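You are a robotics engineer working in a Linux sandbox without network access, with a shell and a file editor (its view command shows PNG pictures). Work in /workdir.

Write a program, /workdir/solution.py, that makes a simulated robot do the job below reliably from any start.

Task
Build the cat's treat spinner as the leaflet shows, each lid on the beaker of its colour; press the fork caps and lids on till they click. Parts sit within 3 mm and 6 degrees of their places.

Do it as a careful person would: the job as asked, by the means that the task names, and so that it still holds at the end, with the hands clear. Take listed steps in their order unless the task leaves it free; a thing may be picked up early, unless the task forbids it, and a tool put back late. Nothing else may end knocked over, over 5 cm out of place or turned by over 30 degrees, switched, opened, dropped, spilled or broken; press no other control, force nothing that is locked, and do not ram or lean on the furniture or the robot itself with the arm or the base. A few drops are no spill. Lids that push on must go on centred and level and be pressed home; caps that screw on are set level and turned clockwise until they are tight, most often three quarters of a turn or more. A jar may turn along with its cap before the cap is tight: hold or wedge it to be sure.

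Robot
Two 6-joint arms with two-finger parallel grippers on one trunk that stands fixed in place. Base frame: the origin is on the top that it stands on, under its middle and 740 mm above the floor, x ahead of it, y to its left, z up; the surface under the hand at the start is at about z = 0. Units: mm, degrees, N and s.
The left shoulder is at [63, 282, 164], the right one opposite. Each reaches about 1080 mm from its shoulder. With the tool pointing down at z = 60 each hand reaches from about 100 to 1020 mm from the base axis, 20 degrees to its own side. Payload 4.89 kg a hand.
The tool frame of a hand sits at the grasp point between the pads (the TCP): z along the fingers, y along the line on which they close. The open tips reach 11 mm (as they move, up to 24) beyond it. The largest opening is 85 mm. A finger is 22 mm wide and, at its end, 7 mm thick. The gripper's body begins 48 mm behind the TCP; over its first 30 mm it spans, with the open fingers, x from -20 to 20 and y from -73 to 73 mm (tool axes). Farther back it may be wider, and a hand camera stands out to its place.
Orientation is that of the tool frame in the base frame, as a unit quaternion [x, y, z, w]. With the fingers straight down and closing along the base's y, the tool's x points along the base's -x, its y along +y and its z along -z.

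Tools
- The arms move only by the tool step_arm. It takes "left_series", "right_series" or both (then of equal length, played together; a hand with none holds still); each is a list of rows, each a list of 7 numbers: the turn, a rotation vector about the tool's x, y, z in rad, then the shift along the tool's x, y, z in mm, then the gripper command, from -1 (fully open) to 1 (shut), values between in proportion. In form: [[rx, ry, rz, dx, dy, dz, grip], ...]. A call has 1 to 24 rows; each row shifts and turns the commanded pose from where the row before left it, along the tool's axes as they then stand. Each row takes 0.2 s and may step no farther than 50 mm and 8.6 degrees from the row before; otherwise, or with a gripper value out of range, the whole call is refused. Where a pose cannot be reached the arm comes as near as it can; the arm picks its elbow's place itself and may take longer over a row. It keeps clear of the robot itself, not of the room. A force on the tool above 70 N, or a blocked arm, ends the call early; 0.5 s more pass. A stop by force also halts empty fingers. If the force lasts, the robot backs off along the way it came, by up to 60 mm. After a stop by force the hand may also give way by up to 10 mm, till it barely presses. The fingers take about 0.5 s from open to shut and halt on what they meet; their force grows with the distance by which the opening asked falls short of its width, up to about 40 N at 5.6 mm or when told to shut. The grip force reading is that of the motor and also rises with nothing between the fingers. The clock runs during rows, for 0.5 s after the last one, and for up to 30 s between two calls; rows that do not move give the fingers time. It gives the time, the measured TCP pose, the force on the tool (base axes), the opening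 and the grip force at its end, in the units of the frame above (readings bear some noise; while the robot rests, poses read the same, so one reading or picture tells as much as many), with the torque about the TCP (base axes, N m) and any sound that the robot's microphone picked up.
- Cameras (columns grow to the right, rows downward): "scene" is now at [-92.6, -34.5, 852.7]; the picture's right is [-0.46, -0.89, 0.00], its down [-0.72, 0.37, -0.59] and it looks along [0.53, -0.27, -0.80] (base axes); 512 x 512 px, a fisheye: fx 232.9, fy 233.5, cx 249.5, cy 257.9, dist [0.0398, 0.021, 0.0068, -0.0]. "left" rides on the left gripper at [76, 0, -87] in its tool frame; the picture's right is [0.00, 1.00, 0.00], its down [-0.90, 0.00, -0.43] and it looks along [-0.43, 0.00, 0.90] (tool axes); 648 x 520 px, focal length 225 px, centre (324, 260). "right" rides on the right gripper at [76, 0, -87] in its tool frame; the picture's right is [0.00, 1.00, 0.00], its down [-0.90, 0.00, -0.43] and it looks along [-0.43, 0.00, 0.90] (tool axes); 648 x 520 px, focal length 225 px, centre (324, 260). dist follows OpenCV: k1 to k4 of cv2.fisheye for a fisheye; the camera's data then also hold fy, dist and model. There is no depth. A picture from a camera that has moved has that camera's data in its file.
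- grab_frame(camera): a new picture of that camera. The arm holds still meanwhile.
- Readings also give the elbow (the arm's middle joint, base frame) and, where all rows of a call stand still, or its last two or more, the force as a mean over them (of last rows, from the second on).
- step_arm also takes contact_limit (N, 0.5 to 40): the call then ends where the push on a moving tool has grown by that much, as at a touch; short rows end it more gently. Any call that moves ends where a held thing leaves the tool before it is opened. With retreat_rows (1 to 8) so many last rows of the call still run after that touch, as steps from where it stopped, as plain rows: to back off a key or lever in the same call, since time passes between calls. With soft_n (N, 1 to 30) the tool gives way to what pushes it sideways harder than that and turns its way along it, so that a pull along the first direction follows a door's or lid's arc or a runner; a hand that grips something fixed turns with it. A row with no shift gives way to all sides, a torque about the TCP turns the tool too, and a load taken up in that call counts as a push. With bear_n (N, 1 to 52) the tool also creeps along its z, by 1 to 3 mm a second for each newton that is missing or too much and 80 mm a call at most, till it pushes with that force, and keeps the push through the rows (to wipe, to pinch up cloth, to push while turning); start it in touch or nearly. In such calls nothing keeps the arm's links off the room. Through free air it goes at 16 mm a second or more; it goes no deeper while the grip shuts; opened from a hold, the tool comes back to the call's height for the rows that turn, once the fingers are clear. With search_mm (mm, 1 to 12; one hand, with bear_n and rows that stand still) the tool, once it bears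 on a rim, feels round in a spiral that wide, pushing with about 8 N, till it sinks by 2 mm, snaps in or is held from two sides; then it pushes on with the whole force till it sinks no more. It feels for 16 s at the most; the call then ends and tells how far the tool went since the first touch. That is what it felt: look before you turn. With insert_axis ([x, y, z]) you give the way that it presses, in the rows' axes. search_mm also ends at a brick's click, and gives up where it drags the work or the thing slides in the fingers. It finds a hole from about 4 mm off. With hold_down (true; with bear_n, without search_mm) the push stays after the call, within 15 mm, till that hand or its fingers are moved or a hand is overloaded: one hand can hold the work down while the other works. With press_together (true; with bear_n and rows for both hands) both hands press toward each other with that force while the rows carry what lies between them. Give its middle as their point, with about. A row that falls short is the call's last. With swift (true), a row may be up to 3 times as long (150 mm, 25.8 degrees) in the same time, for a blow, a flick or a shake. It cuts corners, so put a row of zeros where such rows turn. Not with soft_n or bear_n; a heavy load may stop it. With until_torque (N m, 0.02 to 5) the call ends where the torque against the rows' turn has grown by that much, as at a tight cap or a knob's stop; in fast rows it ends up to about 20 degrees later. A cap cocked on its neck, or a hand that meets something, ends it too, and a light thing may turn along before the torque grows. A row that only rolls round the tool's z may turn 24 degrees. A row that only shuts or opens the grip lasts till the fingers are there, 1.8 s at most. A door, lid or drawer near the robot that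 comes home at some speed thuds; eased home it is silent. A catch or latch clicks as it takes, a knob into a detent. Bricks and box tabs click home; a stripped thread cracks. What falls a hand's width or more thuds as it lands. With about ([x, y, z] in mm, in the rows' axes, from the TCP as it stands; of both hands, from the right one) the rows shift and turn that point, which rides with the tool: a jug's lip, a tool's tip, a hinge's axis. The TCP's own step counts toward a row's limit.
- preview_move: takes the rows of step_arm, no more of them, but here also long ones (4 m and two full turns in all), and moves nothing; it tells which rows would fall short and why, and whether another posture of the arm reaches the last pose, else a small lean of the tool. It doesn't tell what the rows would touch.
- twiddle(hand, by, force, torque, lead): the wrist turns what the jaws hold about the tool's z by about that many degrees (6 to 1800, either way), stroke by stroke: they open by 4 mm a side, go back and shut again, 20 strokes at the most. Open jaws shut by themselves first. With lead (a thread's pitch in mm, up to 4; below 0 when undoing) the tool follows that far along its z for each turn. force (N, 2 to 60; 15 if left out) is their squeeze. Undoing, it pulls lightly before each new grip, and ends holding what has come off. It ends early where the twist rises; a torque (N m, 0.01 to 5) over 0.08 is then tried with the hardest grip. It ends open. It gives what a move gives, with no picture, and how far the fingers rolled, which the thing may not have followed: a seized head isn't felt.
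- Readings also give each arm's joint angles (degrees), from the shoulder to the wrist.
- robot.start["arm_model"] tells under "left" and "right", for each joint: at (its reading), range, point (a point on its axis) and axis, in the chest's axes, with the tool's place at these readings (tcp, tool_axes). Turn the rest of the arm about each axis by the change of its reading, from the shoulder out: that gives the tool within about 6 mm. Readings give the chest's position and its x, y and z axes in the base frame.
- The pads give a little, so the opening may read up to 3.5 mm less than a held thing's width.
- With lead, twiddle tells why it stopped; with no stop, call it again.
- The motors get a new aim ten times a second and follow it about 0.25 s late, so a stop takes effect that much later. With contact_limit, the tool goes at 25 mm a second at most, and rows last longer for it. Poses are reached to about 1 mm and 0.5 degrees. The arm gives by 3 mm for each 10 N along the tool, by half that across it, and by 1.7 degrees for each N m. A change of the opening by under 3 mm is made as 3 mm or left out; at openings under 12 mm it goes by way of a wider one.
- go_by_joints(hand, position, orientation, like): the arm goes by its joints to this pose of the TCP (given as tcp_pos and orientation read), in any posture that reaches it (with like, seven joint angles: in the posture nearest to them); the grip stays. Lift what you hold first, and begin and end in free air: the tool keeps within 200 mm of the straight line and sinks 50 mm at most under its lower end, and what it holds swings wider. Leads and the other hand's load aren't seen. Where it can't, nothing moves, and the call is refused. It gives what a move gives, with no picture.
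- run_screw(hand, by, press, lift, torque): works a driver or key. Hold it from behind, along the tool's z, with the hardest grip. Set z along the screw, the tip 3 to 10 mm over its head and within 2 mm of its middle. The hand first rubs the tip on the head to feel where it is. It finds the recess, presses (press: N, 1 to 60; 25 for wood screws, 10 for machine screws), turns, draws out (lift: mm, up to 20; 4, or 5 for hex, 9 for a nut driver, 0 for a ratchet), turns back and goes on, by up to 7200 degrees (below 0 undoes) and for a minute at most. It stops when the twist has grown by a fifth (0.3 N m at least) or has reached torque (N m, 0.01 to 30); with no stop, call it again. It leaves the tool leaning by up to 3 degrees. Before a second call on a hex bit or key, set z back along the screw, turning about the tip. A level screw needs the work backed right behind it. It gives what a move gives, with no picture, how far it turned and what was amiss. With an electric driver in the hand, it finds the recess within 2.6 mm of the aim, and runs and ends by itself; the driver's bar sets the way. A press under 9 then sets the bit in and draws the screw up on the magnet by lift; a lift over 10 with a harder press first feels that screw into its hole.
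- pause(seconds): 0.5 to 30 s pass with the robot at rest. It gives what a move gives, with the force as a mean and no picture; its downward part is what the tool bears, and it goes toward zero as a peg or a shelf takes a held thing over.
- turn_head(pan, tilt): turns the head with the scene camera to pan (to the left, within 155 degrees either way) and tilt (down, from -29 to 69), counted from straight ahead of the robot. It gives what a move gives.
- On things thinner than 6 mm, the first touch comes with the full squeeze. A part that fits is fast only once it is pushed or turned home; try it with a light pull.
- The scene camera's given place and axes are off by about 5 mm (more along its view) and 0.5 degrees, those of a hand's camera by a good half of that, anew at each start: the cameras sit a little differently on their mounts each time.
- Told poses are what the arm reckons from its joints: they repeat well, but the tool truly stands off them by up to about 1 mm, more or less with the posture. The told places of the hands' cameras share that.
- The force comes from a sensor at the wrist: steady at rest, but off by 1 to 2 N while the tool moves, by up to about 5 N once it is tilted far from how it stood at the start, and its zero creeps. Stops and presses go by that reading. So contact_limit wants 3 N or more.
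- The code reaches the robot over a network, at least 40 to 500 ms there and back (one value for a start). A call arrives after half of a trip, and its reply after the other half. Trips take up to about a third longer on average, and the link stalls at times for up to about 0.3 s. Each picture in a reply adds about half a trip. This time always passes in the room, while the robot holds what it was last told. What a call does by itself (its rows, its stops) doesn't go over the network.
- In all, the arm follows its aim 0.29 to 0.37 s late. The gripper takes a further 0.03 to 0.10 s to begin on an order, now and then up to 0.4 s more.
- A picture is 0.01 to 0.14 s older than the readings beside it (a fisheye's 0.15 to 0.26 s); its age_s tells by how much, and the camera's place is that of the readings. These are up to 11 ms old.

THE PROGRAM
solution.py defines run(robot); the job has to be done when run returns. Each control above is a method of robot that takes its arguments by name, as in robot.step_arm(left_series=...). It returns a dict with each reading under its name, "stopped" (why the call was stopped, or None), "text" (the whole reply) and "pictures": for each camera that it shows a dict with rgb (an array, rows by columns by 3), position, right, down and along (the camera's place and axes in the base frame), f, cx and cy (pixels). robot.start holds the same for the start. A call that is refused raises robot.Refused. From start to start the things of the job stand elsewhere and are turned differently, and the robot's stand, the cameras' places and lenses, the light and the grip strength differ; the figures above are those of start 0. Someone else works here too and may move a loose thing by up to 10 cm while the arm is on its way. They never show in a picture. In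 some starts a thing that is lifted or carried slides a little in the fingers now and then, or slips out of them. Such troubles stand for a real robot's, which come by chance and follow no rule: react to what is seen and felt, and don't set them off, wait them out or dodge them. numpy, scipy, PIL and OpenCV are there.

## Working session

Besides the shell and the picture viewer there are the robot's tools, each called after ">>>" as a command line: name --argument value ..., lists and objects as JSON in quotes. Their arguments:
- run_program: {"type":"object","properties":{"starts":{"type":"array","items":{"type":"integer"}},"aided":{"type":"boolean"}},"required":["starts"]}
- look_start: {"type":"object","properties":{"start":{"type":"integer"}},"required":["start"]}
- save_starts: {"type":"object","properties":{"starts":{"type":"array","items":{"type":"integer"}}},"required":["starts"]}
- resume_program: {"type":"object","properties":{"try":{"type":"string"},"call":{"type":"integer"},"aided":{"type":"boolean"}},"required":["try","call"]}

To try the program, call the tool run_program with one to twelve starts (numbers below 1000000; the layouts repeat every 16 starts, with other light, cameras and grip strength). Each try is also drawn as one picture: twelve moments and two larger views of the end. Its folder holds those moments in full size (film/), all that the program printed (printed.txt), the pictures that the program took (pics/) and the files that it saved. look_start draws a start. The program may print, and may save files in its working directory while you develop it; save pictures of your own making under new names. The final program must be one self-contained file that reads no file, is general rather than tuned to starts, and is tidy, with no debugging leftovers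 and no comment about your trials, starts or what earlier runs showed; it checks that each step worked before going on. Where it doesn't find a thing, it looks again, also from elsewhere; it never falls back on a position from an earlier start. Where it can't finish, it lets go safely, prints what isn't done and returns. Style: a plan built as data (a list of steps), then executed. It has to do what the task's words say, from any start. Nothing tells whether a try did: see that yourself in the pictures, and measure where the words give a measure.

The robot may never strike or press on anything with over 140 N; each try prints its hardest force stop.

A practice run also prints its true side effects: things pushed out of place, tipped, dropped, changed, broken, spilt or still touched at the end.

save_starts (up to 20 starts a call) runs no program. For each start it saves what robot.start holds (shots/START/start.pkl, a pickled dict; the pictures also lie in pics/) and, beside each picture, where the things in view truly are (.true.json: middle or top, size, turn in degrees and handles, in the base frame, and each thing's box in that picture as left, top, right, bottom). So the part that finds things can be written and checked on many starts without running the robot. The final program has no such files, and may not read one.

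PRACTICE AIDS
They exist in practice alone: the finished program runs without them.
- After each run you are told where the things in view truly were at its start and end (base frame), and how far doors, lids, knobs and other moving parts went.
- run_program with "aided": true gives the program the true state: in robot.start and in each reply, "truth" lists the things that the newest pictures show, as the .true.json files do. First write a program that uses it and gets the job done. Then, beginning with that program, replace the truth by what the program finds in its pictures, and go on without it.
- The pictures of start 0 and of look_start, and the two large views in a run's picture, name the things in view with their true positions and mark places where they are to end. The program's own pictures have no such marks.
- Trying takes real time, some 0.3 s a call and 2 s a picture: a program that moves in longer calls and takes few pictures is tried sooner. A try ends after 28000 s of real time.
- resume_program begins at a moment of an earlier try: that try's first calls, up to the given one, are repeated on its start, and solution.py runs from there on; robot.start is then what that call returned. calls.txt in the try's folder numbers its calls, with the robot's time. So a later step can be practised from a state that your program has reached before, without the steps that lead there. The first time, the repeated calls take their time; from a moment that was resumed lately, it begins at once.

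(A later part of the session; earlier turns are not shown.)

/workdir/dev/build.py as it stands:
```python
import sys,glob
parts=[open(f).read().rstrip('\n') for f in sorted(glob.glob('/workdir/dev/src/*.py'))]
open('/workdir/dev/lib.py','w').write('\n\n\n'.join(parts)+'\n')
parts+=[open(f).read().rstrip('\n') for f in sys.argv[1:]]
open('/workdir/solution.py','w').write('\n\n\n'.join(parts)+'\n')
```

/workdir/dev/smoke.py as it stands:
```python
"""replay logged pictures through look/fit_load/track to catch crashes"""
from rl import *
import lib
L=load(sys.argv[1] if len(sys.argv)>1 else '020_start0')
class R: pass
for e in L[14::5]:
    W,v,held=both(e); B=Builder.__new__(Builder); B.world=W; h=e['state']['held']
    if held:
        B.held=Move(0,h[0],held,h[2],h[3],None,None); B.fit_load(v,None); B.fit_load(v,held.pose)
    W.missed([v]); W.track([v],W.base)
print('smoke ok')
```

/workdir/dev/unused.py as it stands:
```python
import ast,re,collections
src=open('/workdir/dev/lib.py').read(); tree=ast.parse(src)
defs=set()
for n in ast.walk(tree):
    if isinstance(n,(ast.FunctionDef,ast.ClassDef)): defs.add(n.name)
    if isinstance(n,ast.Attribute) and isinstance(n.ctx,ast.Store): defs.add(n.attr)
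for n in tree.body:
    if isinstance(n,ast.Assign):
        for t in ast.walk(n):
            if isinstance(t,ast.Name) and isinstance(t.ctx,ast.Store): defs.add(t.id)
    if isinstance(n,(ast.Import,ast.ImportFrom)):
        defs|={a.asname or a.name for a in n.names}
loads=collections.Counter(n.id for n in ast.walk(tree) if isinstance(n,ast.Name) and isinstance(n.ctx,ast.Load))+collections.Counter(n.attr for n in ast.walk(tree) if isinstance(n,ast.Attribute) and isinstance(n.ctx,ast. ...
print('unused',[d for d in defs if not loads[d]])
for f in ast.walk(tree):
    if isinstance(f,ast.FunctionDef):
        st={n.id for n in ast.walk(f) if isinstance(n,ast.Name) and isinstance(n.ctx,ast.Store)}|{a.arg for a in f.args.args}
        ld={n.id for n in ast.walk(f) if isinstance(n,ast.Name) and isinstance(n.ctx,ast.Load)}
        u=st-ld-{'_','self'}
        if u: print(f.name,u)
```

```bash
cd /workdir && python3 dev/build.py dev/x_log.py && timeout 300 python3 dev/smoke.py | tail -5; timeout 250 python3 dev/t_plan.py 3 | tail -3; awk 'length>110' dev/src/*.py; python3 dev/unused.py; ls runs | tail -5; df -h /workdir | tail -1
```

```text
smoke ok
3 7s rows 1386 | tt l | uu l | uu l | uu l30 | uu l15 | rb l | yb r | bb r | cc r | cc r | cc r | cc l | rl r | yl r | bl l15
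unused ['run', '__init__']
grids {'layer'}
037_start150
037_start151
037_start155
037_start157
038_start151
/dev/vda        252G  8.2G   73G  11% /
```

>>> run_program --starts '[173,163,164,165,168,169,170,174]' --aided false

```text
start 173: the program ran to its end; ended at 616 s after 463 calls; force stops 0; side effects: none; picture: runs/039_start173/film.png
truly, at the start (base frame, mm): spinner base middle [240.0, 32.0, 14.0], turned 146.0 degrees; treat trough middle [284.0, 556.0, 11.0], turned 154.0 degrees; upright middle [508.0, 467.0, 57.0], turned -145.0 degrees; upright middle [212.0, 244.0, 57.0], turned 39.0 degrees; upright middle [543.0, 413.0, 57.0], turned -55.0 degrees; upright middle [151.0, 264.0, 57.0], turned 21.0 degrees; red beaker middle [203.0, -309.0, 40.0], turned 123.0 degrees; yellow beaker middle [572.0, -154.0, 40.0], turned -91.0 degrees; blue beaker middle [584.0, -269.0, 40.0], turned 156.0 degrees; fork cap middle [450.0, 287.0, 9.0], turned 151.0 degrees; fork cap middle [292.0, 425.0, 9.0], turned -121.0 degrees; fork cap middle [267.0, 343.0, 9.0], turned 2.0 degrees; fork cap middle [185.0, 352.0, 9.0], turned -124.0 degrees; red lid middle [256.0, -190.0, 8.0], turned 77.0 degrees; yellow lid middle [368.0, -188.0, 8.0], turned 99.0 degrees; blue lid middle [415.0, -352.0, 8.0], turned -82.0 degrees
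truly, at the end (base frame, mm): spinner base middle [240.0, 32.0, 14.0], turned 146.0 degrees; treat trough middle [266.0, 70.0, 31.0], turned 146.0 degrees; upright middle [330.0, -65.0, 66.0], turned 146.0 degrees; upright middle [259.0, -17.0, 66.0], turned -34.0 degrees; upright middle [188.0, 31.0, 66.0], turned -34.0 degrees; upright middle [116.0, 79.0, 66.0], turned 146.0 degrees; red beaker middle [295.0, -41.0, 91.0], turned 145.0 degrees; yellow beaker middle [224.0, 6.0, 91.0], turned -34.0 degrees; blue beaker middle [152.0, 55.0, 91.0], turned -34.0 degrees; fork cap middle [330.0, -65.0, 125.0], turned 146.0 degrees; fork cap middle [188.0, 31.0, 125.0], turned 146.0 degrees; fork cap middle [259.0, -17.0, 125.0], turned -34.0 degrees; fork cap middle [116.0, 79.0, 125.0], turned 146.0 degrees; red lid middle [295.0, -41.0, 131.0], turned 108.0 degrees; yellow lid middle [224.0, 6.0, 131.0], turned 116.0 degrees; blue lid middle [152.0, 55.0, 131.0], turned -52.0 degrees

start 163: the program ran to its end; ended at 852 s after 483 calls; force stops 0; side effects: none; picture: runs/039_start163/film.png
truly, at the start (base frame, mm): spinner base middle [310.0, -45.0, 14.0], turned -178.0 degrees; treat trough middle [416.0, 145.0, 11.0], turned 179.0 degrees; upright middle [283.0, 285.0, 57.0], turned 20.0 degrees; upright middle [513.0, 422.0, 57.0], turned 79.0 degrees; upright middle [201.0, 320.0, 57.0], turned -175.0 degrees; red beaker middle [346.0, -272.0, 40.0], turned -68.0 degrees; yellow beaker middle [494.0, -490.0, 40.0], turned -37.0 degrees; blue beaker middle [156.0, -227.0, 40.0], turned -43.0 degrees; fork cap middle [275.0, 173.0, 9.0], turned 163.0 degrees; fork cap middle [464.0, 346.0, 9.0], turned 66.0 degrees;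 fork cap middle [403.0, 247.0, 9.0], turned -172.0 degrees; fork cap middle [455.0, 458.0, 9.0], turned 67.0 degrees; red lid middle [393.0, -574.0, 8.0], turned -98.0 degrees; yellow lid middle [250.0, -231.0, 8.0], turned 7.0 degrees; leaflet middle [636.0, -98.0, 133.0], turned -92.0 degrees
truly, at the end (base frame, mm): spinner base middle [310.0, -45.0, 14.0], turned -178.0 degrees; treat trough middle [308.0, 1.0, 31.0], turned -178.0 degrees; upright middle [439.0, -71.0, 66.0], turned 1.0 degrees; upright middle [354.0, -74.0, 66.0], turned 2.0 degrees; upright middle [268.0, -76.0, 66.0], turned -178.0 degrees; upright middle [182.0, -79.0, 66.0], turned -178.0 degrees; red beaker middle [397.0, -73.0, 91.0], turned 2.0 degrees; yellow beaker middle [312.0, -74.0, 91.0], turned 1.0 degrees; blue beaker middle [225.0, -78.0, 91.0], turned 2.0 degrees; fork cap middle [439.0, -71.0, 125.0], turned -179.0 degrees; fork cap middle [354.0, -74.0, 125.0], turned 1.0 degrees; fork cap middle [268.0, -76.0, 125.0], turned -179.0 degrees; fork cap middle [182.0, -79.0, 125.0], turned 2.0 degrees; red lid middle [397.0, -73.0, 131.0], turned -44.0 degrees; yellow lid middle [312.0, -74.0, 131.0], turned -7.0 degrees; blue lid middle [225.0, -78.0, 131.0], turned 26.0 degrees
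blue beaker: things are not as they were round the blue beaker
cap: the cap stopped +6 mm from the height of its seat
cap: the cap stopped +6 mm from the height of its seat
cap: the cap stopped +6 mm from the height of its seat
cap: the cap stopped +7 mm from the height of its seat

start 164: the program ran to its end; ended at 723 s after 438 calls; force stops 0; side effects: none; picture: runs/039_start164/film.png
truly, at the start (base frame, mm): spinner base middle [332.0, 33.0, 14.0], turned 91.0 degrees; treat trough middle [80.0, 205.0, 11.0], turned -167.0 degrees; upright middle [306.0, 240.0, 57.0], turned 55.0 degrees; upright middle [397.0, 270.0, 57.0], turned -167.0 degrees; upright middle [482.0, 467.0, 57.0], turned -91.0 degrees; upright middle [463.0, 237.0, 57.0], turned -56.0 degrees; red beaker middle [615.0, -186.0, 40.0], turned 8.0 degrees; yellow beaker middle [344.0, -300.0, 40.0], turned -138.0 degrees; blue beaker middle [206.0, -504.0, 40.0], turned -100.0 degrees; fork cap middle [170.0, 36.0, 9.0], turned 69.0 degrees; fork cap middle [324.0, 409.0, 9.0], turned -170.0 degrees; fork cap middle [406.0, 395.0, 9.0], turned -6.0 degrees; yellow lid middle [139.0, -84.0, 8.0], turned 96.0 degrees; blue lid middle [360.0, -443.0, 8.0], turned 112.0 degrees; leaflet middle [637.0, 155.0, 133.0], turned -85.0 degrees
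truly, at the end (base frame, mm): spinner base middle [327.0, 29.0, 14.0], turned 88.0 degrees; treat trough middle [373.0, 28.0, 31.0], turned -92.0 degrees; upright middle [299.0, 72.0, 66.0], turned 88.0 degrees; upright middle [293.0, -100.0, 66.0], turned -92.0 degrees; upright middle [301.0, 158.0, 66.0], turned 88.0 degrees; upright middle [296.0, -14.0, 66.0], turned -92.0 degrees; red beaker middle [295.0, -57.0, 91.0], turned -91.0 degrees; yellow beaker middle [298.0, 30.0, 91.0], turned -92.0 degrees; blue beaker middle [300.0, 116.0, 91.0], turned -92.0 degrees; fork cap middle [299.0, 72.0, 125.0], turned 88.0 degrees; fork cap middle [301.0, 158.0, 125.0], turned 88.0 degrees; fork cap middle [293.0, -100.0, 125.0], turned 88.0 degrees; fork cap middle [296.0, -14.0, 125.0], turned -92.0 degrees; red lid middle [295.0, -57.0, 131.0], turned -112.0 degrees; yellow lid middle [298.0, 30.0, 131.0], turned 67.0 degrees; blue lid middle [300.0, 116.0, 131.0], turned -132.0 degrees
red lid: things are not as they were round the red lid

start 165: the program ran to its end; ended at 777 s after 459 calls; force stops 0; side effects: none; picture: runs/039_start165/film.png
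truly, at the start (base frame, mm): spinner base middle [301.0, 41.0, 14.0], turned -89.0 degrees; treat trough middle [536.0, 387.0, 11.0], turned -20.0 degrees; upright middle [249.0, 247.0, 57.0], turned 65.0 degrees; upright middle [509.0, 259.0, 57.0], turned 51.0 degrees; upright middle [177.0, 280.0, 57.0], turned -47.0 degrees; upright middle [297.0, 563.0, 57.0], turned 125.0 degrees; red beaker middle [408.0, -303.0, 40.0], turned 163.0 degrees; yellow beaker middle [454.0, -92.0, 40.0], turned -81.0 degrees; blue beaker middle [355.0, -481.0, 40.0], turned -132.0 degrees; fork cap middle [137.0, 103.0, 9.0], turned -47.0 degrees; fork cap middle [478.0, 206.0, 9.0], turned 143.0 degrees; fork cap middle [413.0, 480.0, 9.0], turned 99.0 degrees; red lid middle [265.0, -236.0, 8.0], turned 162.0 degrees; yellow lid middle [125.0, -255.0, 8.0], turned 92.0 degrees; blue lid middle [542.0, -379.0, 8.0], turned 177.0 degrees; leaflet middle [624.0, -26.0, 133.0], turned -89.0 degrees
truly, at the end (base frame, mm): spinner base middle [301.0, 41.0, 14.0], turned -89.0 degrees; treat trough middle [255.0, 40.0, 31.0], turned -89.0 degrees; upright middle [330.0, 85.0, 66.0], turned -89.0 degrees; upright middle [329.0, 171.0, 66.0], turned -89.0 degrees; upright middle [332.0, -1.0, 66.0], turned -89.0 degrees; upright middle [333.0, -87.0, 66.0], turned -89.0 degrees; red beaker middle [330.0, 127.0, 91.0], turned 91.0 degrees; yellow beaker middle [331.0, 42.0, 91.0], turned -89.0 degrees; blue beaker middle [332.0, -43.0, 91.0], turned -88.0 degrees; fork cap middle [329.0, 171.0, 125.0], turned -89.0 degrees; fork cap middle [333.0, -87.0, 125.0], turned -89.0 degrees; fork cap middle [330.0, 85.0, 125.0], turned 91.0 degrees; fork cap middle [332.0, -1.0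, 125.0], turned -90.0 degrees; red lid middle [330.0, 127.0, 131.0], turned 130.0 degrees; yellow lid middle [331.0, 42.0, 131.0], turned 125.0 degrees; blue lid middle [332.0, -43.0, 131.0], turned -83.0 degrees
blue beaker: the blue beaker is not in the fingers
blue beaker: the blue beaker is not in the fingers
cap: the cap is not in the fingers

start 168: the program ran to its end; ended at 539 s after 388 calls; force stops 0; side effects: none; picture: runs/039_start168/film.png
truly, at the start (base frame, mm): spinner base middle [298.0, -182.0, 14.0], turned -27.0 degrees; treat trough middle [416.0, 170.0, 11.0], turned -74.0 degrees; upright middle [278.0, 202.0, 57.0], turned -87.0 degrees; upright middle [541.0, 17.0, 57.0], turned -8.0 degrees; upright middle [316.0, 263.0, 57.0], turned 172.0 degrees; upright middle [450.0, 347.0, 57.0], turned 89.0 degrees; red beaker middle [446.0, -407.0, 40.0], turned -56.0 degrees; yellow beaker middle [348.0, -393.0, 40.0], turned 106.0 degrees; blue beaker middle [494.0, -556.0, 40.0], turned -124.0 degrees; fork cap middle [270.0, 9.0, 9.0], turned -50.0 degrees; fork cap middle [523.0, 214.0, 9.0], turned 156.0 degrees; fork cap middle [272.0, 97.0, 9.0], turned 75.0 degrees; fork cap middle [388.0, 354.0, 9.0], turned -76.0 degrees; red lid middle [144.0, -604.0, 8.0], turned -100.0 degrees; blue lid middle [336.0, -563.0, 8.0], turned 42.0 degrees; leaflet middle [647.0, -236.0, 133.0], turned -94.0 degrees
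truly, at the end (base frame, mm): spinner base middle [298.0, -182.0, 14.0], turned -27.0 degrees; treat trough middle [277.0, -223.0, 31.0], turned -27.0 degrees; upright middle [350.0, -174.0, 66.0], turned -27.0 degrees; upright middle [273.0, -136.0, 66.0], turned -27.0 degrees; upright middle [197.0, -97.0, 66.0], turned 153.0 degrees; upright middle [426.0, -214.0, 66.0], turned -27.0 degrees; red beaker middle [236.0, -116.0, 91.0], turned -27.0 degrees; yellow beaker middle [312.0, -155.0, 91.0], turned 153.0 degrees; blue beaker middle [388.0, -194.0, 91.0], turned -27.0 degrees; fork cap middle [273.0, -136.0, 125.0], turned 154.0 degrees; fork cap middle [350.0, -174.0, 125.0], turned 154.0 degrees; fork cap middle [197.0, -97.0, 125.0], turned -27.0 degrees; fork cap middle [426.0, -214.0, 125.0], turned -27.0 degrees; red lid middle [236.0, -116.0, 131.0], turned -51.0 degrees; yellow lid middle [312.0, -155.0, 131.0], turned -133.0 degrees; blue lid middle [388.0, -194.0, 131.0], turned 66.0 degrees

start 169: the program ran to its end; ended at 698 s after 442 calls; force stops 0; side effects: none; picture: runs/039_start169/film.png
truly, at the start (base frame, mm): spinner base middle [275.0, -136.0, 14.0], turned 170.0 degrees; treat trough middle [289.0, 302.0, 11.0], turned -63.0 degrees; upright middle [438.0, 64.0, 57.0], turned 113.0 degrees; upright middle [495.0, -150.0, 57.0], turned -125.0 degrees; upright middle [139.0, 15.0, 57.0], turned 11.0 degrees; upright middle [449.0, 227.0, 57.0], turned -86.0 degrees; red beaker middle [535.0, -328.0, 40.0], turned -143.0 degrees; yellow beaker middle [413.0, -352.0, 40.0], turned -83.0 degrees; blue beaker middle [513.0, -450.0, 40.0], turned 92.0 degrees; fork cap middle [414.0, 161.0, 9.0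], turned -100.0 degrees; fork cap middle [518.0, 422.0, 9.0], turned -103.0 degrees; fork cap middle [256.0, 59.0, 9.0], turned 61.0 degrees; fork cap middle [473.0, 145.0, 9.0], turned -148.0 degrees; red lid middle [193.0, -522.0, 8.0], turned 51.0 degrees; blue lid middle [364.0, -535.0, 8.0], turned -15.0 degrees; leaflet middle [636.0, -29.0, 133.0], turned -88.0 degrees
truly, at the end (base frame, mm): spinner base middle [275.0, -136.0, 14.0], turned 170.0 degrees; treat trough middle [283.0, -91.0, 31.0], turned -9.0 degrees; upright middle [143.0, -144.0, 66.0], turned -10.0 degrees; upright middle [397.0, -187.0, 66.0], turned 170.0 degrees; upright middle [228.0, -158.0, 66.0], turned -10.0 degrees; upright middle [313.0, -173.0, 66.0], turned 170.0 degrees; red beaker middle [355.0, -179.0, 91.0], turned 171.0 degrees; yellow beaker middle [271.0, -165.0, 91.0], turned -10.0 degrees; blue beaker middle [187.0, -150.0, 91.0], turned 170.0 degrees; fork cap middle [228.0, -158.0, 125.0], turned 170.0 degrees; fork cap middle [143.0, -144.0, 125.0], turned 170.0 degrees; fork cap middle [397.0, -187.0, 125.0], turned -10.0 degrees; fork cap middle [312.0, -173.0, 125.0], turned 170.0 degrees; red lid middle [355.0, -179.0, 131.0], turned 90.0 degrees; yellow lid middle [271.0, -165.0, 131.0], turned 90.0 degrees; blue lid middle [187.0, -150.0, 131.0], turned 13.0 degrees
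trough: the trough is not in the fingers
cap: things are not as they were round the cap
cap: the cap stopped +6 mm from the height of its seat

start 170: the program ran to its end; ended at 712 s after 446 calls; force stops 0; side effects: none; picture: runs/039_start170/film.png
truly, at the start (base frame, mm): spinner base middle [285.0, -114.0, 14.0], turned -2.0 degrees; treat trough middle [497.0, 358.0, 11.0], turned -4.0 degrees; upright middle [476.0, 136.0, 57.0], turned 78.0 degrees; upright middle [171.0, 54.0, 57.0], turned -89.0 degrees; upright middle [275.0, 300.0, 57.0], turned -174.0 degrees; upright middle [194.0, 199.0, 57.0], turned -70.0 degrees; red beaker middle [466.0, -361.0, 40.0], turned -126.0 degrees; yellow beaker middle [258.0, -312.0, 40.0], turned -59.0 degrees; blue beaker middle [468.0, -528.0, 40.0], turned -128.0 degrees; fork cap middle [309.0, 201.0, 9.0], turned -113.0 degrees; fork cap middle [244.0, 46.0, 9.0], turned 178.0 degrees; fork cap middle [500.0, 206.0, 9.0], turned -29.0 degrees; fork cap middle [350.0, 136.0, 9.0], turned 2.0 degrees; red lid middle [310.0, -447.0, 8.0], turned 79.0 degrees; yellow lid middle [370.0, -360.0, 8.0], turned 80.0 degrees; blue lid middle [277.0, -550.0, 8.0], turned -70.0 degrees
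truly, at the end (base frame, mm): spinner base middle [285.0, -114.0, 14.0], turned -2.0 degrees; treat trough middle [283.0, -160.0, 31.0], turned -2.0 degrees; upright middle [415.0, -88.0, 66.0], turned 178.0 degrees; upright middle [243.0, -82.0, 66.0], turned -2.0 degrees; upright middle [157.0, -79.0, 66.0], turned 178.0 degrees; upright middle [329.0, -85.0, 66.0], turned -2.0 degrees; red beaker middle [201.0, -80.0, 91.0], turned -2.0 degrees; yellow beaker middle [287.0, -83.0, 91.0], turned -2.0 degrees; blue beaker middle [373.0, -87.0, 91.0], turned 178.0 degrees; fork cap middle [243.0, -82.0, 125.0], turned 177.0 degrees; fork cap middle [157.0, -79.0, 125.0], turned 178.0 degrees; fork cap middle [415.0, -88.0, 125.0], turned -2.0 degrees; fork cap middle [330.0, -85.0, 125.0], turned -2.0 degrees; red lid middle [201.0, -80.0, 131.0], turned 114.0 degrees; yellow lid middle [287.0, -83.0, 131.0], turned 103.0 degrees; blue lid middle [373.0, -87.0, 131.0], turned -5.0 degrees
red beaker: the red beaker is not in the fingers
cap: things are not as they were round the cap

start 174: the program ran to its end; ended at 637 s after 418 calls; force stops 0; side effects: none; picture: runs/039_start174/film.png
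truly, at the start (base frame, mm): spinner base middle [262.0, 71.0, 14.0], turned -89.0 degrees; treat trough middle [340.0, 542.0, 11.0], turned 176.0 degrees; upright middle [582.0, 412.0, 57.0], turned 37.0 degrees; upright middle [392.0, 200.0, 57.0], turned 140.0 degrees; upright middle [469.0, 54.0, 57.0], turned -129.0 degrees; upright middle [200.0, 306.0, 57.0], turned -171.0 degrees; red beaker middle [260.0, -455.0, 40.0], turned -39.0 degrees; yellow beaker middle [183.0, -191.0, 40.0], turned 176.0 degrees; blue beaker middle [445.0, -305.0, 40.0], turned -48.0 degrees; fork cap middle [369.0, 290.0, 9.0], turned 54.0 degrees; fork cap middle [372.0, 384.0, 9.0], turned 1.0 degrees; fork cap middle [460.0, 424.0, 9.0], turned 125.0 degrees; red lid middle [425.0, -158.0, 8.0], turned -117.0 degrees; yellow lid middle [151.0, -313.0, 8.0], turned -128.0 degrees; blue lid middle [246.0, -313.0, 8.0], turned -23.0 degrees; leaflet middle [622.0, -28.0, 133.0], turned -90.0 degrees
truly, at the end (base frame, mm): spinner base middle [262.0, 71.0, 14.0], turned -89.0 degrees; treat trough middle [216.0, 69.0, 31.0], turned 91.0 degrees; upright middle [290.0, 200.0, 66.0], turned -89.0 degrees; upright middle [292.0, 114.0, 66.0], turned 91.0 degrees; upright middle [293.0, 28.0, 66.0], turned 91.0 degrees; upright middle [295.0, -58.0, 66.0], turned -89.0 degrees; red beaker middle [290.0, 158.0, 91.0], turned -89.0 degrees; yellow beaker middle [292.0, 71.0, 91.0], turned -89.0 degrees; blue beaker middle [294.0, -15.0, 91.0], turned 91.0 degrees; fork cap middle [293.0, 28.0, 125.0], turned 91.0 degrees; fork cap middle [290.0, 200.0, 125.0], turned -89.0 degrees; fork cap middle [295.0, -58.0, 125.0], turned 91.0 degrees; fork cap middle [292.0, 114.0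, 125.0], turned 91.0 degrees; red lid middle [290.0, 158.0, 131.0], turned -47.0 degrees; yellow lid middle [292.0, 71.0, 131.0], turned -90.0 degrees; blue lid middle [294.0, -15.0, 131.0], turned -49.0 degrees
```

```bash
cd /workdir; for s in 173 163 164 165 168 169 170 174; do echo -n "$s snaps: "; grep -c -i "snap" runs/039_start$s/trace.txt; done; cat dev/x_log.py; ls runs/039_start163
```

```text
173 snaps: 7
163 snaps: 7
164 snaps: 7
165 snaps: 7
168 snaps: 7
169 snaps: 7
170 snaps: 7
174 snaps: 7
import pickle,time,copy,traceback
_B=Builder; _run=run; LOG=[]; TXT=[]; T0=time.time()
NAME={'spinner base':'base','treat trough':'trough','fork cap':'cap'}
def say(*a): TXT.append(' '.join(str(x) for x in a))
def r1(x): return np.round(np.asarray(x,float),1).tolist()
_print=print
def print(*a): say('!!',*a); _print(*a)
class Spy:
    def __init__(s,robot): s.r=robot; s.start=robot.start; s.Refused=robot.Refused; s.n=0; s.last=robot.start
    def __getattr__(s,name):
        f=getattr(s.r,name)
        def g(**k):
            r=f(**k); s.n+=1
            if name!='preview_move': s.last=r
            if name=='step_arm' and (r['stopped'] or r.get('heard') or 'out of reach' in r['text']):
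                h='left' if 'left_series' in k else 'right'
                st=str(r['stopped']); st='touch' if 'as much as was asked' in st else st[:200]
                say('    .' if st=='touch' and not r.get('heard') else '    *',s.n,[(a,b) for a,b in k.items() if 'series' not in a and a!='insert_axis'],st,r.get('heard') or '','F',r[h+'_force'],'w',r[h+'_grip_width'], r['text'][-300:] if 'out of reach' in r['text'] else '')
            if name=='preview_move' and 'fall short' in r['text']: say('    preview',r['text'][:300])
            return r
        return g
def terr(t,truth):
    if t.pose is None or not truth: return None
    C=[x for x in truth if NAME.get(x['name'],x['name'])==t.name]
    if not C: return None
    c=min(C,key=lambda x:np.linalg.norm(t.middle-x['centre']))
    return r1(t.middle-c['centre']),0 if t.kind=='lid' else r1((yaw_of(t.pose)-c['yaw']+90)%180-90),r1(tilt_of(t.pose)),c['tilt']
class Builder(_B):
    tag=''
    def __init__(s,robot): _B.__init__(s,robot); s.spy=robot; global BB; BB=s
    def state(s):
        W=s.world; h=s.held
        return dict(poses=[None if t.pose is None else t.pose.copy() for t in W.things],seats=[t.seat for t in W.things],mounts=dict(W.mounts),far=W.far,left=W.left,held=h and (h.hand,W.things.index(h.thing),h.grasp,h.width),pans=dict(s.planner.parked),opening=dict(s.rig.opening))
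    def look(s,hand,**k):
        st=s.state(); pic=[]; f=s.rig.picture
        s.rig.picture=lambda h:(pic.append(f(h)),pic[0])[1]
        try: v=_B.look(s,hand,**k)
        finally:
            del s.rig.picture
            p=dict(pic[0]); p['rgb']=cv2.imencode('.png',p['rgb'])[1]
            LOG.append(dict(cam=hand,name=s.tag,call=s.spy.n,pic=p,poses={h:s.rig.pose(h) for h in HANDS},opening={h:s.rig.width(h) for h in HANDS},truth=s.spy.last.get('truth'),state=st))
        s.truth=s.spy.last.get('truth'); return v
    def fit_load(s,view,r):
        g=s.held.grasp; _B.fit_load(s,view,r); t=s.held.thing
        say('   load' if r is None else '   ref ',len(LOG),r1(untwist(g@inverse(s.held.grasp))),'ev %.2f/%d'%evidence([view],[t],s.world.known()),terr(t,s.spy.last.get('truth')) or '')
    def survey(s):
        s.tag='survey'; _B.survey(s); T=[x for e in LOG for x in e['truth'] or []]
        say('survey',len(LOG),'t=%d'%(time.time()-T0),s.world.far,s.world.left,{h:r1(untwist(m)) for h,m in s.world.mounts.items()},'lost',[t.name for t in s.world.lost()])
        if T: say('  ',[(t.name,terr(t,T)) for t in s.world.known() if terr(t,T) and np.abs(terr(t,T)[0]).max()>1.5])
    def examine(s,place):
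        s.tag='examine'; say(' examine',r1(place),'pic',len(LOG),'call',s.spy.n); return _B.examine(s,place)
    def build_in(s,step):
        say('STEP',step.part,'call',s.spy.n,'pic',len(LOG),'t=%d'%(time.time()-T0)); STATES[s.spy.n]=s.state(); _B.build_in(s,step)
    def take(s,m):
        s.tag='take'; tool=m.thing.pose@m.grasp; p=m.thing.middle
        say(' take',m.thing.name,r1(p),m.hand,'cost %.1f'%m.cost,'tilt %d/%d'%(angle_between(tool[:3,2],-UP),angle_between(m.grasp[:3,2],-UP)),'park',m.park,'relay '+str(r1(m.goal[:3,3])) if m.goal is not None else '')
        _B.take(s,m); say('   took: moved',r1((m.thing.middle-p)[:2]),'w',s.rig.width(m.hand))
    def aim(s,views,step,spin):
        p=s.world.base.pose; g=_B.aim(s,views,step,spin); b=s.world.base
        say('   aim base',r1(untwist(inverse(p)@b.pose)),'ev %.2f/%d'%evidence(views[-1:],s.world.group(b),s.world.known()),'host',r1((g-b.pose@step.seat)[:2,3]),terr(b,s.truth) or ''); return g
    def insert(s,step): s.tag='insert'; return _B.insert(s,step)
    def lower(s,goal,depth,force):
        z=_B.lower(s,goal,depth,force); say('   lower',force,'->',r1((s.held.thing.pose-goal)[:3,3]),'clicks',s.rig.clicks); return z
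    def release(s):
        s.tag='after'; t=s.held.thing; v=_B.release(s); say('   released',terr(t,s.truth) or ''); return v
    def press(s,t): say('   PRESS'); return _B.press(s,t)
STATES={}
_fit=fit
def fit(views,bodies,scene,*a,**k):
    p=bodies[0].things[0].pose if bodies else None; r=_fit(views,bodies,scene,*a,**k)
    if bodies and bodies[0].slack is IN_SEAT:
        t=bodies[0].things[0]; say('   sits',t.name,r1(untwist(inverse(p)@t.pose)),'ev %.2f/%d'%evidence(views,[t],scene))
    return r
def run(robot):
    try: _run(Spy(robot))
    except Exception: print(traceback.format_exc()[-900:])
    finally:
        say('END t=%d'%(time.time()-T0),'calls',BB.spy.n,'pics',len(LOG),'simtime',BB.rig.reply['time'])
        open('trace.txt','w').write('\n'.join(TXT)+'\n'); pickle.dump((LOG,STATES),open('log.pkl','wb'))
calls.txt
film
film.png
log.pkl
pics
printed.txt
solution.py
trace.txt
```

```bash
cd /workdir && grep -n -i -E "snap|stopped \+|search|Trouble|cap" runs/039_start163/trace.txt | cut -c1-220 | head -120
```

```text
109:STEP cap call 235 pic 68 t=522
110: take cap [275.6, 173.3, 8.5] right cost 0.4 tilt 0/0 park (0, 360, 400) 
119:!! cap: the cap stopped +6 mm from the height of its seat
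126:    * 266 [('contact_limit', 24)] touch snap F [-0.1, 0.1, 1.8] w 36.8 
129:STEP cap call 269 pic 76 t=635
130: take cap [463.4, 345.9, 8.5] right cost 0.6 tilt 0/0 park (-50, 360, 400) 
140:   sits cap [0.1, -0.3, 1.1, 0.5, -0.1, -0.2] ev 0.44/46
142:    * 297 [('contact_limit', 25)] touch snap F [0.2, -0.8, 1.8] w 12.0 
143:STEP cap call 298 pic 82 t=739
144: take cap [403.0, 246.9, 8.5] right cost 0.3 tilt 0/0 park (-50, 360, 400) 
153:!! cap: the cap stopped +6 mm from the height of its seat
160:!! cap: the cap stopped +6 mm from the height of its seat
167:!! cap: the cap stopped +7 mm from the height of its seat
172: take cap [317.9, 154.5, 8.5] right cost 0.2 tilt 0/0 park (-50, 360, 400) 
181:    * 373 [('bear_n', 24), ('search_mm', 4)] stopped in row 3 (right hand): it sank and bears again, or is held from two sides; the commanded pose is now the measured one snap F [0.2, -1.2, 2.4] w 36.8 
183:STEP cap call 377 pic 99 t=1062
184: take cap [455.4, 457.3, 8.5] left cost 0.8 tilt 0/0 park (-25, 360, 400) 
193:    * 398 [('bear_n', 24), ('search_mm', 4)] stopped in row 3 (left hand): it sank and bears again, or is held from two sides; the commanded pose is now the measured one snap F [-0.2, 0.6, 2.5] w 36.8 
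209:    * 430 [('contact_limit', 25)] touch snap F [0.5, -0.8, 2.6] w 12.0 
220:    * 451 [('contact_limit', 24)] None snap F [-0.4, -0.6, 19.5] w 56.4 
233:    * 478 [('contact_limit', 24)] touch snap F [0.0, 0.1, 3.1] w 56.8 
```

```bash
cd /workdir && sed -n 109,240p runs/039_start163/trace.txt | cut -c1-230
```

```text
STEP cap call 235 pic 68 t=522
 take cap [275.6, 173.3, 8.5] right cost 0.4 tilt 0/0 park (0, 360, 400) 
   ref  70 [0.1, -0.0, -0.8, 0.0, -0.0, 0.0] ev 0.92/25 
   took: moved [-1.4, 1.5] w 36.8
   load 71 [-0.0, 0.0, -0.1, 0.0, 0.0, 0.0] ev 0.84/25 
   aim base [-0.2, -0.1, -1.1, -0.1, -0.3, 0.1] ev 0.81/428 host [-0.0, -0.5] 
   load 72 [-0.0, -0.0, -0.4, 0.0, -0.0, 0.0] ev 0.66/26 
   aim base [0.2, 0.0, 0.6, 0.1, -0.1, 0.1] ev 0.76/356 host [0.1, -0.6] 
    . 254 [('contact_limit', 6)] touch  F [1.0, 0.0, 1.2] w 36.8 
   lower 6 -> [0.5, 0.2, 6.4] clicks 0
!! cap: the cap stopped +6 mm from the height of its seat
   load 73 [-0.0, -0.0, 0.3, 0.0, 0.0, 0.0] ev 0.79/25 
   aim base [0.1, -0.2, -0.5, -0.1, 0.2, -0.1] ev 0.82/421 host [0.2, 0.0] 
   load 74 [0.0, -0.0, -0.5, 0.0, -0.0, 0.0] ev 0.83/26 
   aim base [0.1, -0.1, 0.2, -0.0, -0.0, -0.0] ev 0.79/353 host [-0.1, 0.2] 
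    . 265 [('contact_limit', 6)] touch  F [-0.2, 0.2, 1.2] w 36.8 
   lower 6 -> [0.0, 0.5, 1.1] clicks 0
    * 266 [('contact_limit', 24)] touch snap F [-0.1, 0.1, 1.8] w 36.8 
   lower 24 -> [0.5, 0.4, 0.2] clicks 1
   released 
STEP cap call 269 pic 76 t=635
 take cap [463.4, 345.9, 8.5] right cost 0.6 tilt 0/0 park (-50, 360, 400) 
   ref  78 [-0.5, 0.0, -0.4, -0.0, 0.0, 0.0] ev 0.93/25 
   took: moved [-0.8, -0.4] w 36.8
   load 79 [0.0, 0.0, 0.2, -0.0, -0.0, 0.0] ev 0.83/17 
   aim base [-0.2, 0.1, 0.3, 0.1, 0.1, -0.1] ev 0.82/487 host [-0.2, 0.2] 
   load 80 [0.0, 0.0, -0.9, 0.0, -0.0, -0.0] ev 0.68/26 
   aim base [0.1, 0.1, 0.2, 0.1, -0.0, -0.0] ev 0.82/456 host [-0.1, 0.1] 
    . 289 [('contact_limit', 6)] touch  F [0.6, -0.4, -0.8] w 36.8 
   lower 6 -> [0.5, -0.3, 4.6] clicks 0
   released 
   sits cap [0.1, -0.3, 1.1, 0.5, -0.1, -0.2] ev 0.44/46
   PRESS
    * 297 [('contact_limit', 25)] touch snap F [0.2, -0.8, 1.8] w 12.0 
STEP cap call 298 pic 82 t=739
 take cap [403.0, 246.9, 8.5] right cost 0.3 tilt 0/0 park (-50, 360, 400) 
   ref  84 [-1.0, 0.0, -0.3, 0.0, -0.0, -0.0] ev 0.93/26 
   took: moved [-1.4, 1.3] w 36.8
   load 85 [0.0, 0.0, 0.1, 0.0, -0.0, -0.0] ev 0.89/17 
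   aim base [-0.2, 0.0, 0.0, 0.0, 0.1, 0.0] ev 0.84/449 host [0.0, 0.0] 
   load 86 [0.0, 0.0, -0.5, -0.0, -0.0, 0.0] ev 0.78/26 
   aim base [0.0, 0.1, -0.1, 0.0, 0.0, -0.0] ev 0.85/365 host [0.1, 0.1] 
    . 317 [('contact_limit', 6)] touch  F [1.2, 0.1, 1.5] w 36.8 
   lower 6 -> [0.7, 0.2, 5.9] clicks 0
!! cap: the cap stopped +6 mm from the height of its seat
   load 87 [0.0, -0.0, 0.5, -0.0, -0.0, 0.0] ev 0.89/18 
   aim base [0.0, -0.1, -0.6, -0.1, -0.2, 0.0] ev 0.84/465 host [-0.2, 0.2] 
   load 88 [0.0, 0.0, -0.5, -0.0, -0.0, 0.0] ev 0.82/26 
   aim base [0.2, 0.0, 0.1, 0.0, -0.1, -0.0] ev 0.85/362 host [-0.2, 0.3] 
    . 328 [('contact_limit', 6)] touch  F [0.9, 0.1, 0.6] w 36.8 
   lower 6 -> [0.1, 0.8, 6.2] clicks 0
!! cap: the cap stopped +6 mm from the height of its seat
   load 89 [0.0, -0.0, 0.6, 0.0, -0.0, -0.0] ev 0.89/17 
   aim base [-0.1, -0.1, -0.2, -0.1, 0.2, 0.1] ev 0.84/456 host [0.0, 0.1] 
   load 90 [0.0, 0.0, -0.6, -0.0, -0.0, 0.0] ev 0.90/26 
   aim base [0.2, 0.0, 0.2, 0.0, -0.1, -0.0] ev 0.83/362 host [0.2, 0.1] 
    . 339 [('contact_limit', 6)] touch  F [0.6, 0.3, 0.6] w 36.8 
   lower 6 -> [1.0, 0.5, 7.0] clicks 0
!! cap: the cap stopped +7 mm from the height of its seat
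   load 91 [0.0, 0.0, 0.0, -0.0, -0.0, 0.0] ev 0.93/26 
    . 349 [('contact_limit', 4)] touch  F [0.5, 0.4, 0.4] w 36.8 
   lower 4 -> [-0.7, 0.3, -0.2] clicks 0
   released 
 take cap [317.9, 154.5, 8.5] right cost 0.2 tilt 0/0 park (-50, 360, 400) 
   ref  95 [-0.5, 0.0, -0.2, 0.0, -0.0, 0.0] ev 0.92/25 
   took: moved [0.2, -0.1] w 36.8
   load 96 [0.0, 0.0, 0.0, -0.0, -0.0, 0.0] ev 0.88/17 
   aim base [0.1, -0.0, -0.5, -0.0, 0.1, 0.0] ev 0.84/454 host [-0.1, 0.1] 
   load 97 [0.0, 0.0, -0.6, 0.0, -0.0, -0.0] ev 0.80/26 
   aim base [-0.2, 0.0, 0.3, 0.0, -0.0, -0.1] ev 0.86/365 host [0.0, 0.0] 
    . 372 [('contact_limit', 6)] touch  F [0.4, -0.2, 1.2] w 36.8 
   lower 6 -> [1.0, 0.1, 6.4] clicks 0
    * 373 [('bear_n', 24), ('search_mm', 4)] stopped in row 3 (right hand): it sank and bears again, or is held from two sides; the commanded pose is now the measured one snap F [0.2, -1.2, 2.4] w 36.8 
   released 
STEP cap call 377 pic 99 t=1062
 take cap [455.4, 457.3, 8.5] left cost 0.8 tilt 0/0 park (-25, 360, 400) 
   ref  101 [-0.0, 0.0, 0.3, -0.0, 0.0, 0.0] ev 0.92/24 
   took: moved [0.3, 0.5] w 36.8
   load 102 [0.0, -0.0, -0.1, 0.0, -0.0, -0.0] ev 0.74/17 
   aim base [-1.7, 1.1, -0.5, -0.1, 0.2, 0.0] ev 0.80/321 host [0.2, -0.0] 
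   load 103 [0.0, -0.0, -0.7, 0.0, -0.0, -0.0] ev 0.80/24 
   aim base [-0.2, 0.0, -0.2, -0.0, -0.0, 0.1] ev 0.90/199 host [0.0, -0.0] 
    . 397 [('contact_limit', 6)] touch  F [-0.5, 0.1, 1.6] w 36.8 
   lower 6 -> [0.4, -0.8, 6.3] clicks 0
    * 398 [('bear_n', 24), ('search_mm', 4)] stopped in row 3 (left hand): it sank and bears again, or is held from two sides; the commanded pose is now the measured one snap F [-0.2, 0.6, 2.5] w 36.8 
   released 
STEP red lid call 402 pic 105 t=1123
 take red lid [392.4, -573.3, 8.0] right cost 0.5 tilt 0/0 park (-50, 360, 400) 
   ref  107 [0.1, 0.8, -0.3, 0.0, 0.0, -0.0] ev 0.89/27 
   took: moved [0.2, 1.3] w 56.8
   load 108 [0.0, -0.0, -0.0, -0.0, -0.0, -0.0] ev 0.84/21 
   aim base [2.5, -1.1, 1.3, 0.3, 0.2, -0.2] ev 0.79/392 host [-0.1, 0.0] 
   load 109 [-0.0, -0.0, -0.2, -0.0, 0.0, -0.0] ev 0.81/20 
   aim base [-0.1, 0.1, 0.4, 0.2, 0.0, 0.0] ev 0.82/279 host [0.3, 0.2] 
    . 422 [('contact_limit', 6)] touch  F [0.4, -1.3, 1.8] w 56.8 
   lower 6 -> [0.8, -0.0, 4.8] clicks 0
   lower 24 -> [1.1, -0.2, -1.5] clicks 0
   released 
   sits red lid [-0.4, 0.3, 2.8, -0.6, 0.0, 0.2] ev 0.82/35
   PRESS
    * 430 [('contact_limit', 25)] touch snap F [0.5, -0.8, 2.6] w 12.0 
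STEP yellow lid call 431 pic 111 t=1208
 take yellow lid [250.2, -230.3, 8.0] right cost 0.1 tilt 0/0 park (-50, 360, 400) 
   ref  113 [0.4, 0.0, 0.5, -0.0, 0.0, 0.0] ev 0.86/24 
   took: moved [-0.9, 0.5] w 56.4
   load 114 [-0.0, 0.0, -3.8, -0.0, -0.0, -0.0] ev 0.73/22 
   aim base [-0.7, -0.1, -0.6, -0.1, -0.1, 0.3] ev 0.87/396 host [-0.3, 0.4] 
   load 115 [0.0, 0.0, -0.0, -0.0, -0.0, -0.0] ev 0.65/20 
   aim base [-0.0, 0.2, 0.6, 0.0, 0.0, -0.1] ev 0.84/349 host [0.3, 0.1] 
    . 450 [('contact_limit', 6)] touch  F [1.2, -0.8, 1.5] w 56.4 
   lower 6 -> [0.4, 0.2, -2.3] clicks 0
    * 451 [('contact_limit', 24)] None snap F [-0.4, -0.6, 19.5] w 56.4 
   lower 24 -> [1.4, 0.7, -5.2] clicks 1
   released 
STEP blue lid call 455 pic 117 t=1266
 take blue lid [231.1, -443.6, 8.0] left cost 2.2 tilt 14/14 park (0, 230, 580) 
   ref  119 [-0.2, -0.2, -0.3, -0.0, -0.0, 0.0] ev 0.81/32 
   took: moved [0.6, -1.6] w 56.8
   load 120 [0.0, 0.0, -0.6, 0.0, -0.0, 0.0] ev 0.81/28 
   aim base [-0.8, 1.7, -0.6, -0.1, -0.1, 0.1] ev 0.71/197 host [-0.2, -0.1] 
   load 121 [-0.0, 0.0, 0.2, 0.0, -0.0, 0.0] ev 0.89/28 
   aim base [-0.3, -0.3, 0.2, 0.0, -0.0, -0.0] ev 0.79/157 host [-0.1, -0.2] 
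    . 477 [('contact_limit', 6)] touch  F [0.6, -0.1, 2.9] w 56.8 
   lower 6 -> [0.4, -0.5, 1.8] clicks 0
    * 478 [('contact_limit', 24)] touch snap F [0.0, 0.1, 3.1] w 56.8 
   lower 24 -> [0.5, -0.9, 0.3] clicks 1
   released 
END t=1334 calls 483 pics 123 simtime 851.7
```

```bash
cd /workdir && grep -n -E "STEP|aim base|search|PRESS|!!" runs/039_start164/trace.txt | cut -c1-200 | head -80
```

```text
2:STEP trough call 34 pic 14 t=108
7:   aim base [-0.8, 0.7, 0.7, -0.0, 0.0, 0.1] ev 0.98/101 host [0.0, 0.0] 
9:   aim base [-0.0, 0.1, -0.2, 0.0, -0.1, -0.0] ev 0.93/73 host [0.0, 0.0] 
14:STEP upright call 61 pic 20 t=191
19:   aim base [0.3, -0.4, 0.1, 0.0, 0.0, -0.1] ev 0.97/138 host [0.0, 0.0] 
21:   aim base [-0.2, 0.1, 0.2, -0.0, -0.0, -0.0] ev 0.87/124 host [0.0, 0.0] 
28:STEP upright call 85 pic 26 t=237
33:   aim base [-0.4, 0.3, -0.2, -0.0, 0.1, 0.1] ev 0.88/222 host [-0.0, 0.0] 
35:   aim base [0.1, 0.1, 0.1, 0.0, -0.0, 0.0] ev 0.92/208 host [-0.0, 0.0] 
42:STEP upright call 108 pic 32 t=282
47:   aim base [0.2, -0.2, -0.8, -0.0, -0.1, -0.0] ev 0.90/265 host [0.0, 0.0] 
49:   aim base [-0.2, -0.0, -0.2, -0.0, -0.0, -0.0] ev 0.85/222 host [0.0, 0.0] 
56:STEP upright call 132 pic 38 t=330
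61:   aim base [1.1, -0.8, -0.1, -0.1, 0.2, 0.0] ev 0.96/150 host [-0.0, -0.0] 
63:   aim base [-0.2, -0.1, -0.6, 0.0, 0.0, -0.0] ev 0.90/104 host [-0.0, -0.0] 
70:STEP red beaker call 156 pic 44 t=383
75:   aim base [0.5, -0.3, 0.4, 0.1, -0.0, 0.0] ev 0.92/267 host [-0.1, -0.2] 
77:   aim base [0.2, 0.0, -0.1, -0.0, -0.1, 0.0] ev 0.92/203 host [-0.1, -0.2] 
82:STEP yellow beaker call 179 pic 50 t=432
87:   aim base [-1.4, 1.3, -0.1, -0.1, -0.2, 0.1] ev 0.84/363 host [-0.0, 0.1] 
89:   aim base [-0.1, -0.1, 0.1, 0.1, -0.1, -0.1] ev 0.77/349 host [-0.1, 0.3] 
94:STEP blue beaker call 202 pic 56 t=479
106:   aim base [1.1, -1.4, -0.3, 0.0, 0.2, 0.0] ev 0.83/264 host [0.0, -0.0] 
108:   aim base [-0.1, 0.1, -0.2, 0.0, 0.0, -0.0] ev 0.84/232 host [0.0, -0.1] 
113:STEP cap call 249 pic 67 t=585
118:   aim base [0.3, 0.5, 0.4, 0.0, -0.0, 0.2] ev 0.80/437 host [-0.0, -0.0] 
120:   aim base [0.1, -0.0, 0.3, 0.0, -0.1, 0.2] ev 0.80/346 host [-0.4, -0.0] 
126:STEP cap call 273 pic 73 t=640
131:   aim base [0.2, -0.1, -0.8, -0.0, -0.1, -0.3] ev 0.84/496 host [-0.3, -0.0] 
133:   aim base [-0.1, 0.0, 0.5, 0.0, -0.0, -0.0] ev 0.84/441 host [-0.2, -0.2] 
139:STEP cap call 296 pic 79 t=688
144:   aim base [-0.3, -0.3, -0.4, -0.0, 0.2, 0.1] ev 0.80/470 host [0.2, -0.1] 
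146:   aim base [-0.1, 0.1, 0.0, 0.0, -0.0, -0.0] ev 0.81/379 host [0.2, -0.1] 
152:STEP cap call 319 pic 85 t=732
157:   aim base [-0.1, -0.0, -0.1, -0.1, -0.0, -0.1] ev 0.81/367 host [0.1, -0.1] 
159:   aim base [-0.3, -0.0, -0.2, 0.1, 0.1, 0.0] ev 0.77/337 host [0.1, 0.0] 
165:STEP red lid call 344 pic 91 t=797
167:!! red lid: things are not as they were round the red lid
173:   aim base [0.3, 0.2, 0.5, -0.0, -0.1, 0.4] ev 0.83/310 host [0.2, -0.2] 
175:   aim base [0.2, -0.1, 0.1, -0.0, -0.1, -0.2] ev 0.84/218 host [0.4, -0.4] 
181:STEP yellow lid call 387 pic 103 t=901
186:   aim base [-0.0, -0.1, -0.2, 0.0, -0.1, -0.1] ev 0.86/390 host [-0.2, -0.4] 
188:   aim base [-0.2, 0.0, 0.1, 0.0, 0.1, 0.0] ev 0.85/333 host [0.1, -0.5] 
194:STEP blue lid call 411 pic 109 t=957
199:   aim base [-1.5, 1.1, -0.1, -0.0, -0.0, -0.0] ev 0.81/296 host [-0.1, -0.1] 
201:   aim base [0.0, 0.0, -0.2, 0.0, -0.0, -0.1] ev 0.80/216 host [-0.1, 0.3] 
```

```bash
cd /workdir && sed -n 194,215p runs/039_start164/trace.txt | cut -c1-260; tail -12 runs/039_start164/calls.txt | cut -c1-260; echo; sed -n '252,260p;286,293p;315,321p' runs/039_start163/calls.txt | cut -c1-300
```

```text
STEP blue lid call 411 pic 109 t=957
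 take blue lid [359.5, -443.7, 8.0] right cost 0.5 tilt 0/0 park (-25, 360, 400) 
   ref  111 [-0.4, 0.2, -0.9, -0.0, -0.0, 0.0] ev 0.83/27 
   took: moved [-1.5, -0.2] w 56.9
   load 112 [-0.0, -0.0, 0.2, -0.0, -0.0, 0.0] ev 0.91/22 
   aim base [-1.5, 1.1, -0.1, -0.0, -0.0, -0.0] ev 0.81/296 host [-0.1, -0.1] 
   load 113 [-0.0, -0.0, -0.0, -0.0, -0.0, 0.0] ev 0.83/20 
   aim base [0.0, 0.0, -0.2, 0.0, -0.0, -0.1] ev 0.80/216 host [-0.1, 0.3] 
    . 431 [('contact_limit', 6)] touch  F [-1.2, 0.4, 1.4] w 56.9 
   lower 6 -> [0.2, 0.2, 1.6] clicks 0
    * 432 [('contact_limit', 24)] None snap F [-3.4, -1.4, 21.3] w 56.9 
   lower 24 -> [1.0, 0.9, -0.3] clicks 1
   released 
END t=1025 calls 438 pics 115 simtime 722.5
427 702.9 s grab_frame
428 705.2 s step_arm
429 705.5 s grab_frame
430 707.3 s step_arm
431 710.1 s step_arm
432 712.6 s step_arm
433 714.1 s step_arm
434 715.3 s step_arm
435 717.2 s step_arm
436 717.5 s grab_frame
437 720.8 s step_arm
438 722.5 s step_arm

252 409.1 s grab_frame
253 410.9 s step_arm
254 412.8 s step_arm
255 430.4 s step_arm
256 431.5 s step_arm
257 433.1 s step_arm
258 434.3 s step_arm
259 435.7 s step_arm
260 436.0 s preview_move
286 477.6 s step_arm
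287 477.9 s grab_frame
288 479.9 s step_arm
289 481.9 s step_arm
290 500.1 s step_arm
291 501.2 s step_arm
292 503.0 s step_arm
293 504.8 s step_arm
315 536.9 s grab_frame
316 538.9 s step_arm
317 540.8 s step_arm
318 558.3 s step_arm
319 559.5 s step_arm
320 561.1 s step_arm
321 562.3 s step_arm
```

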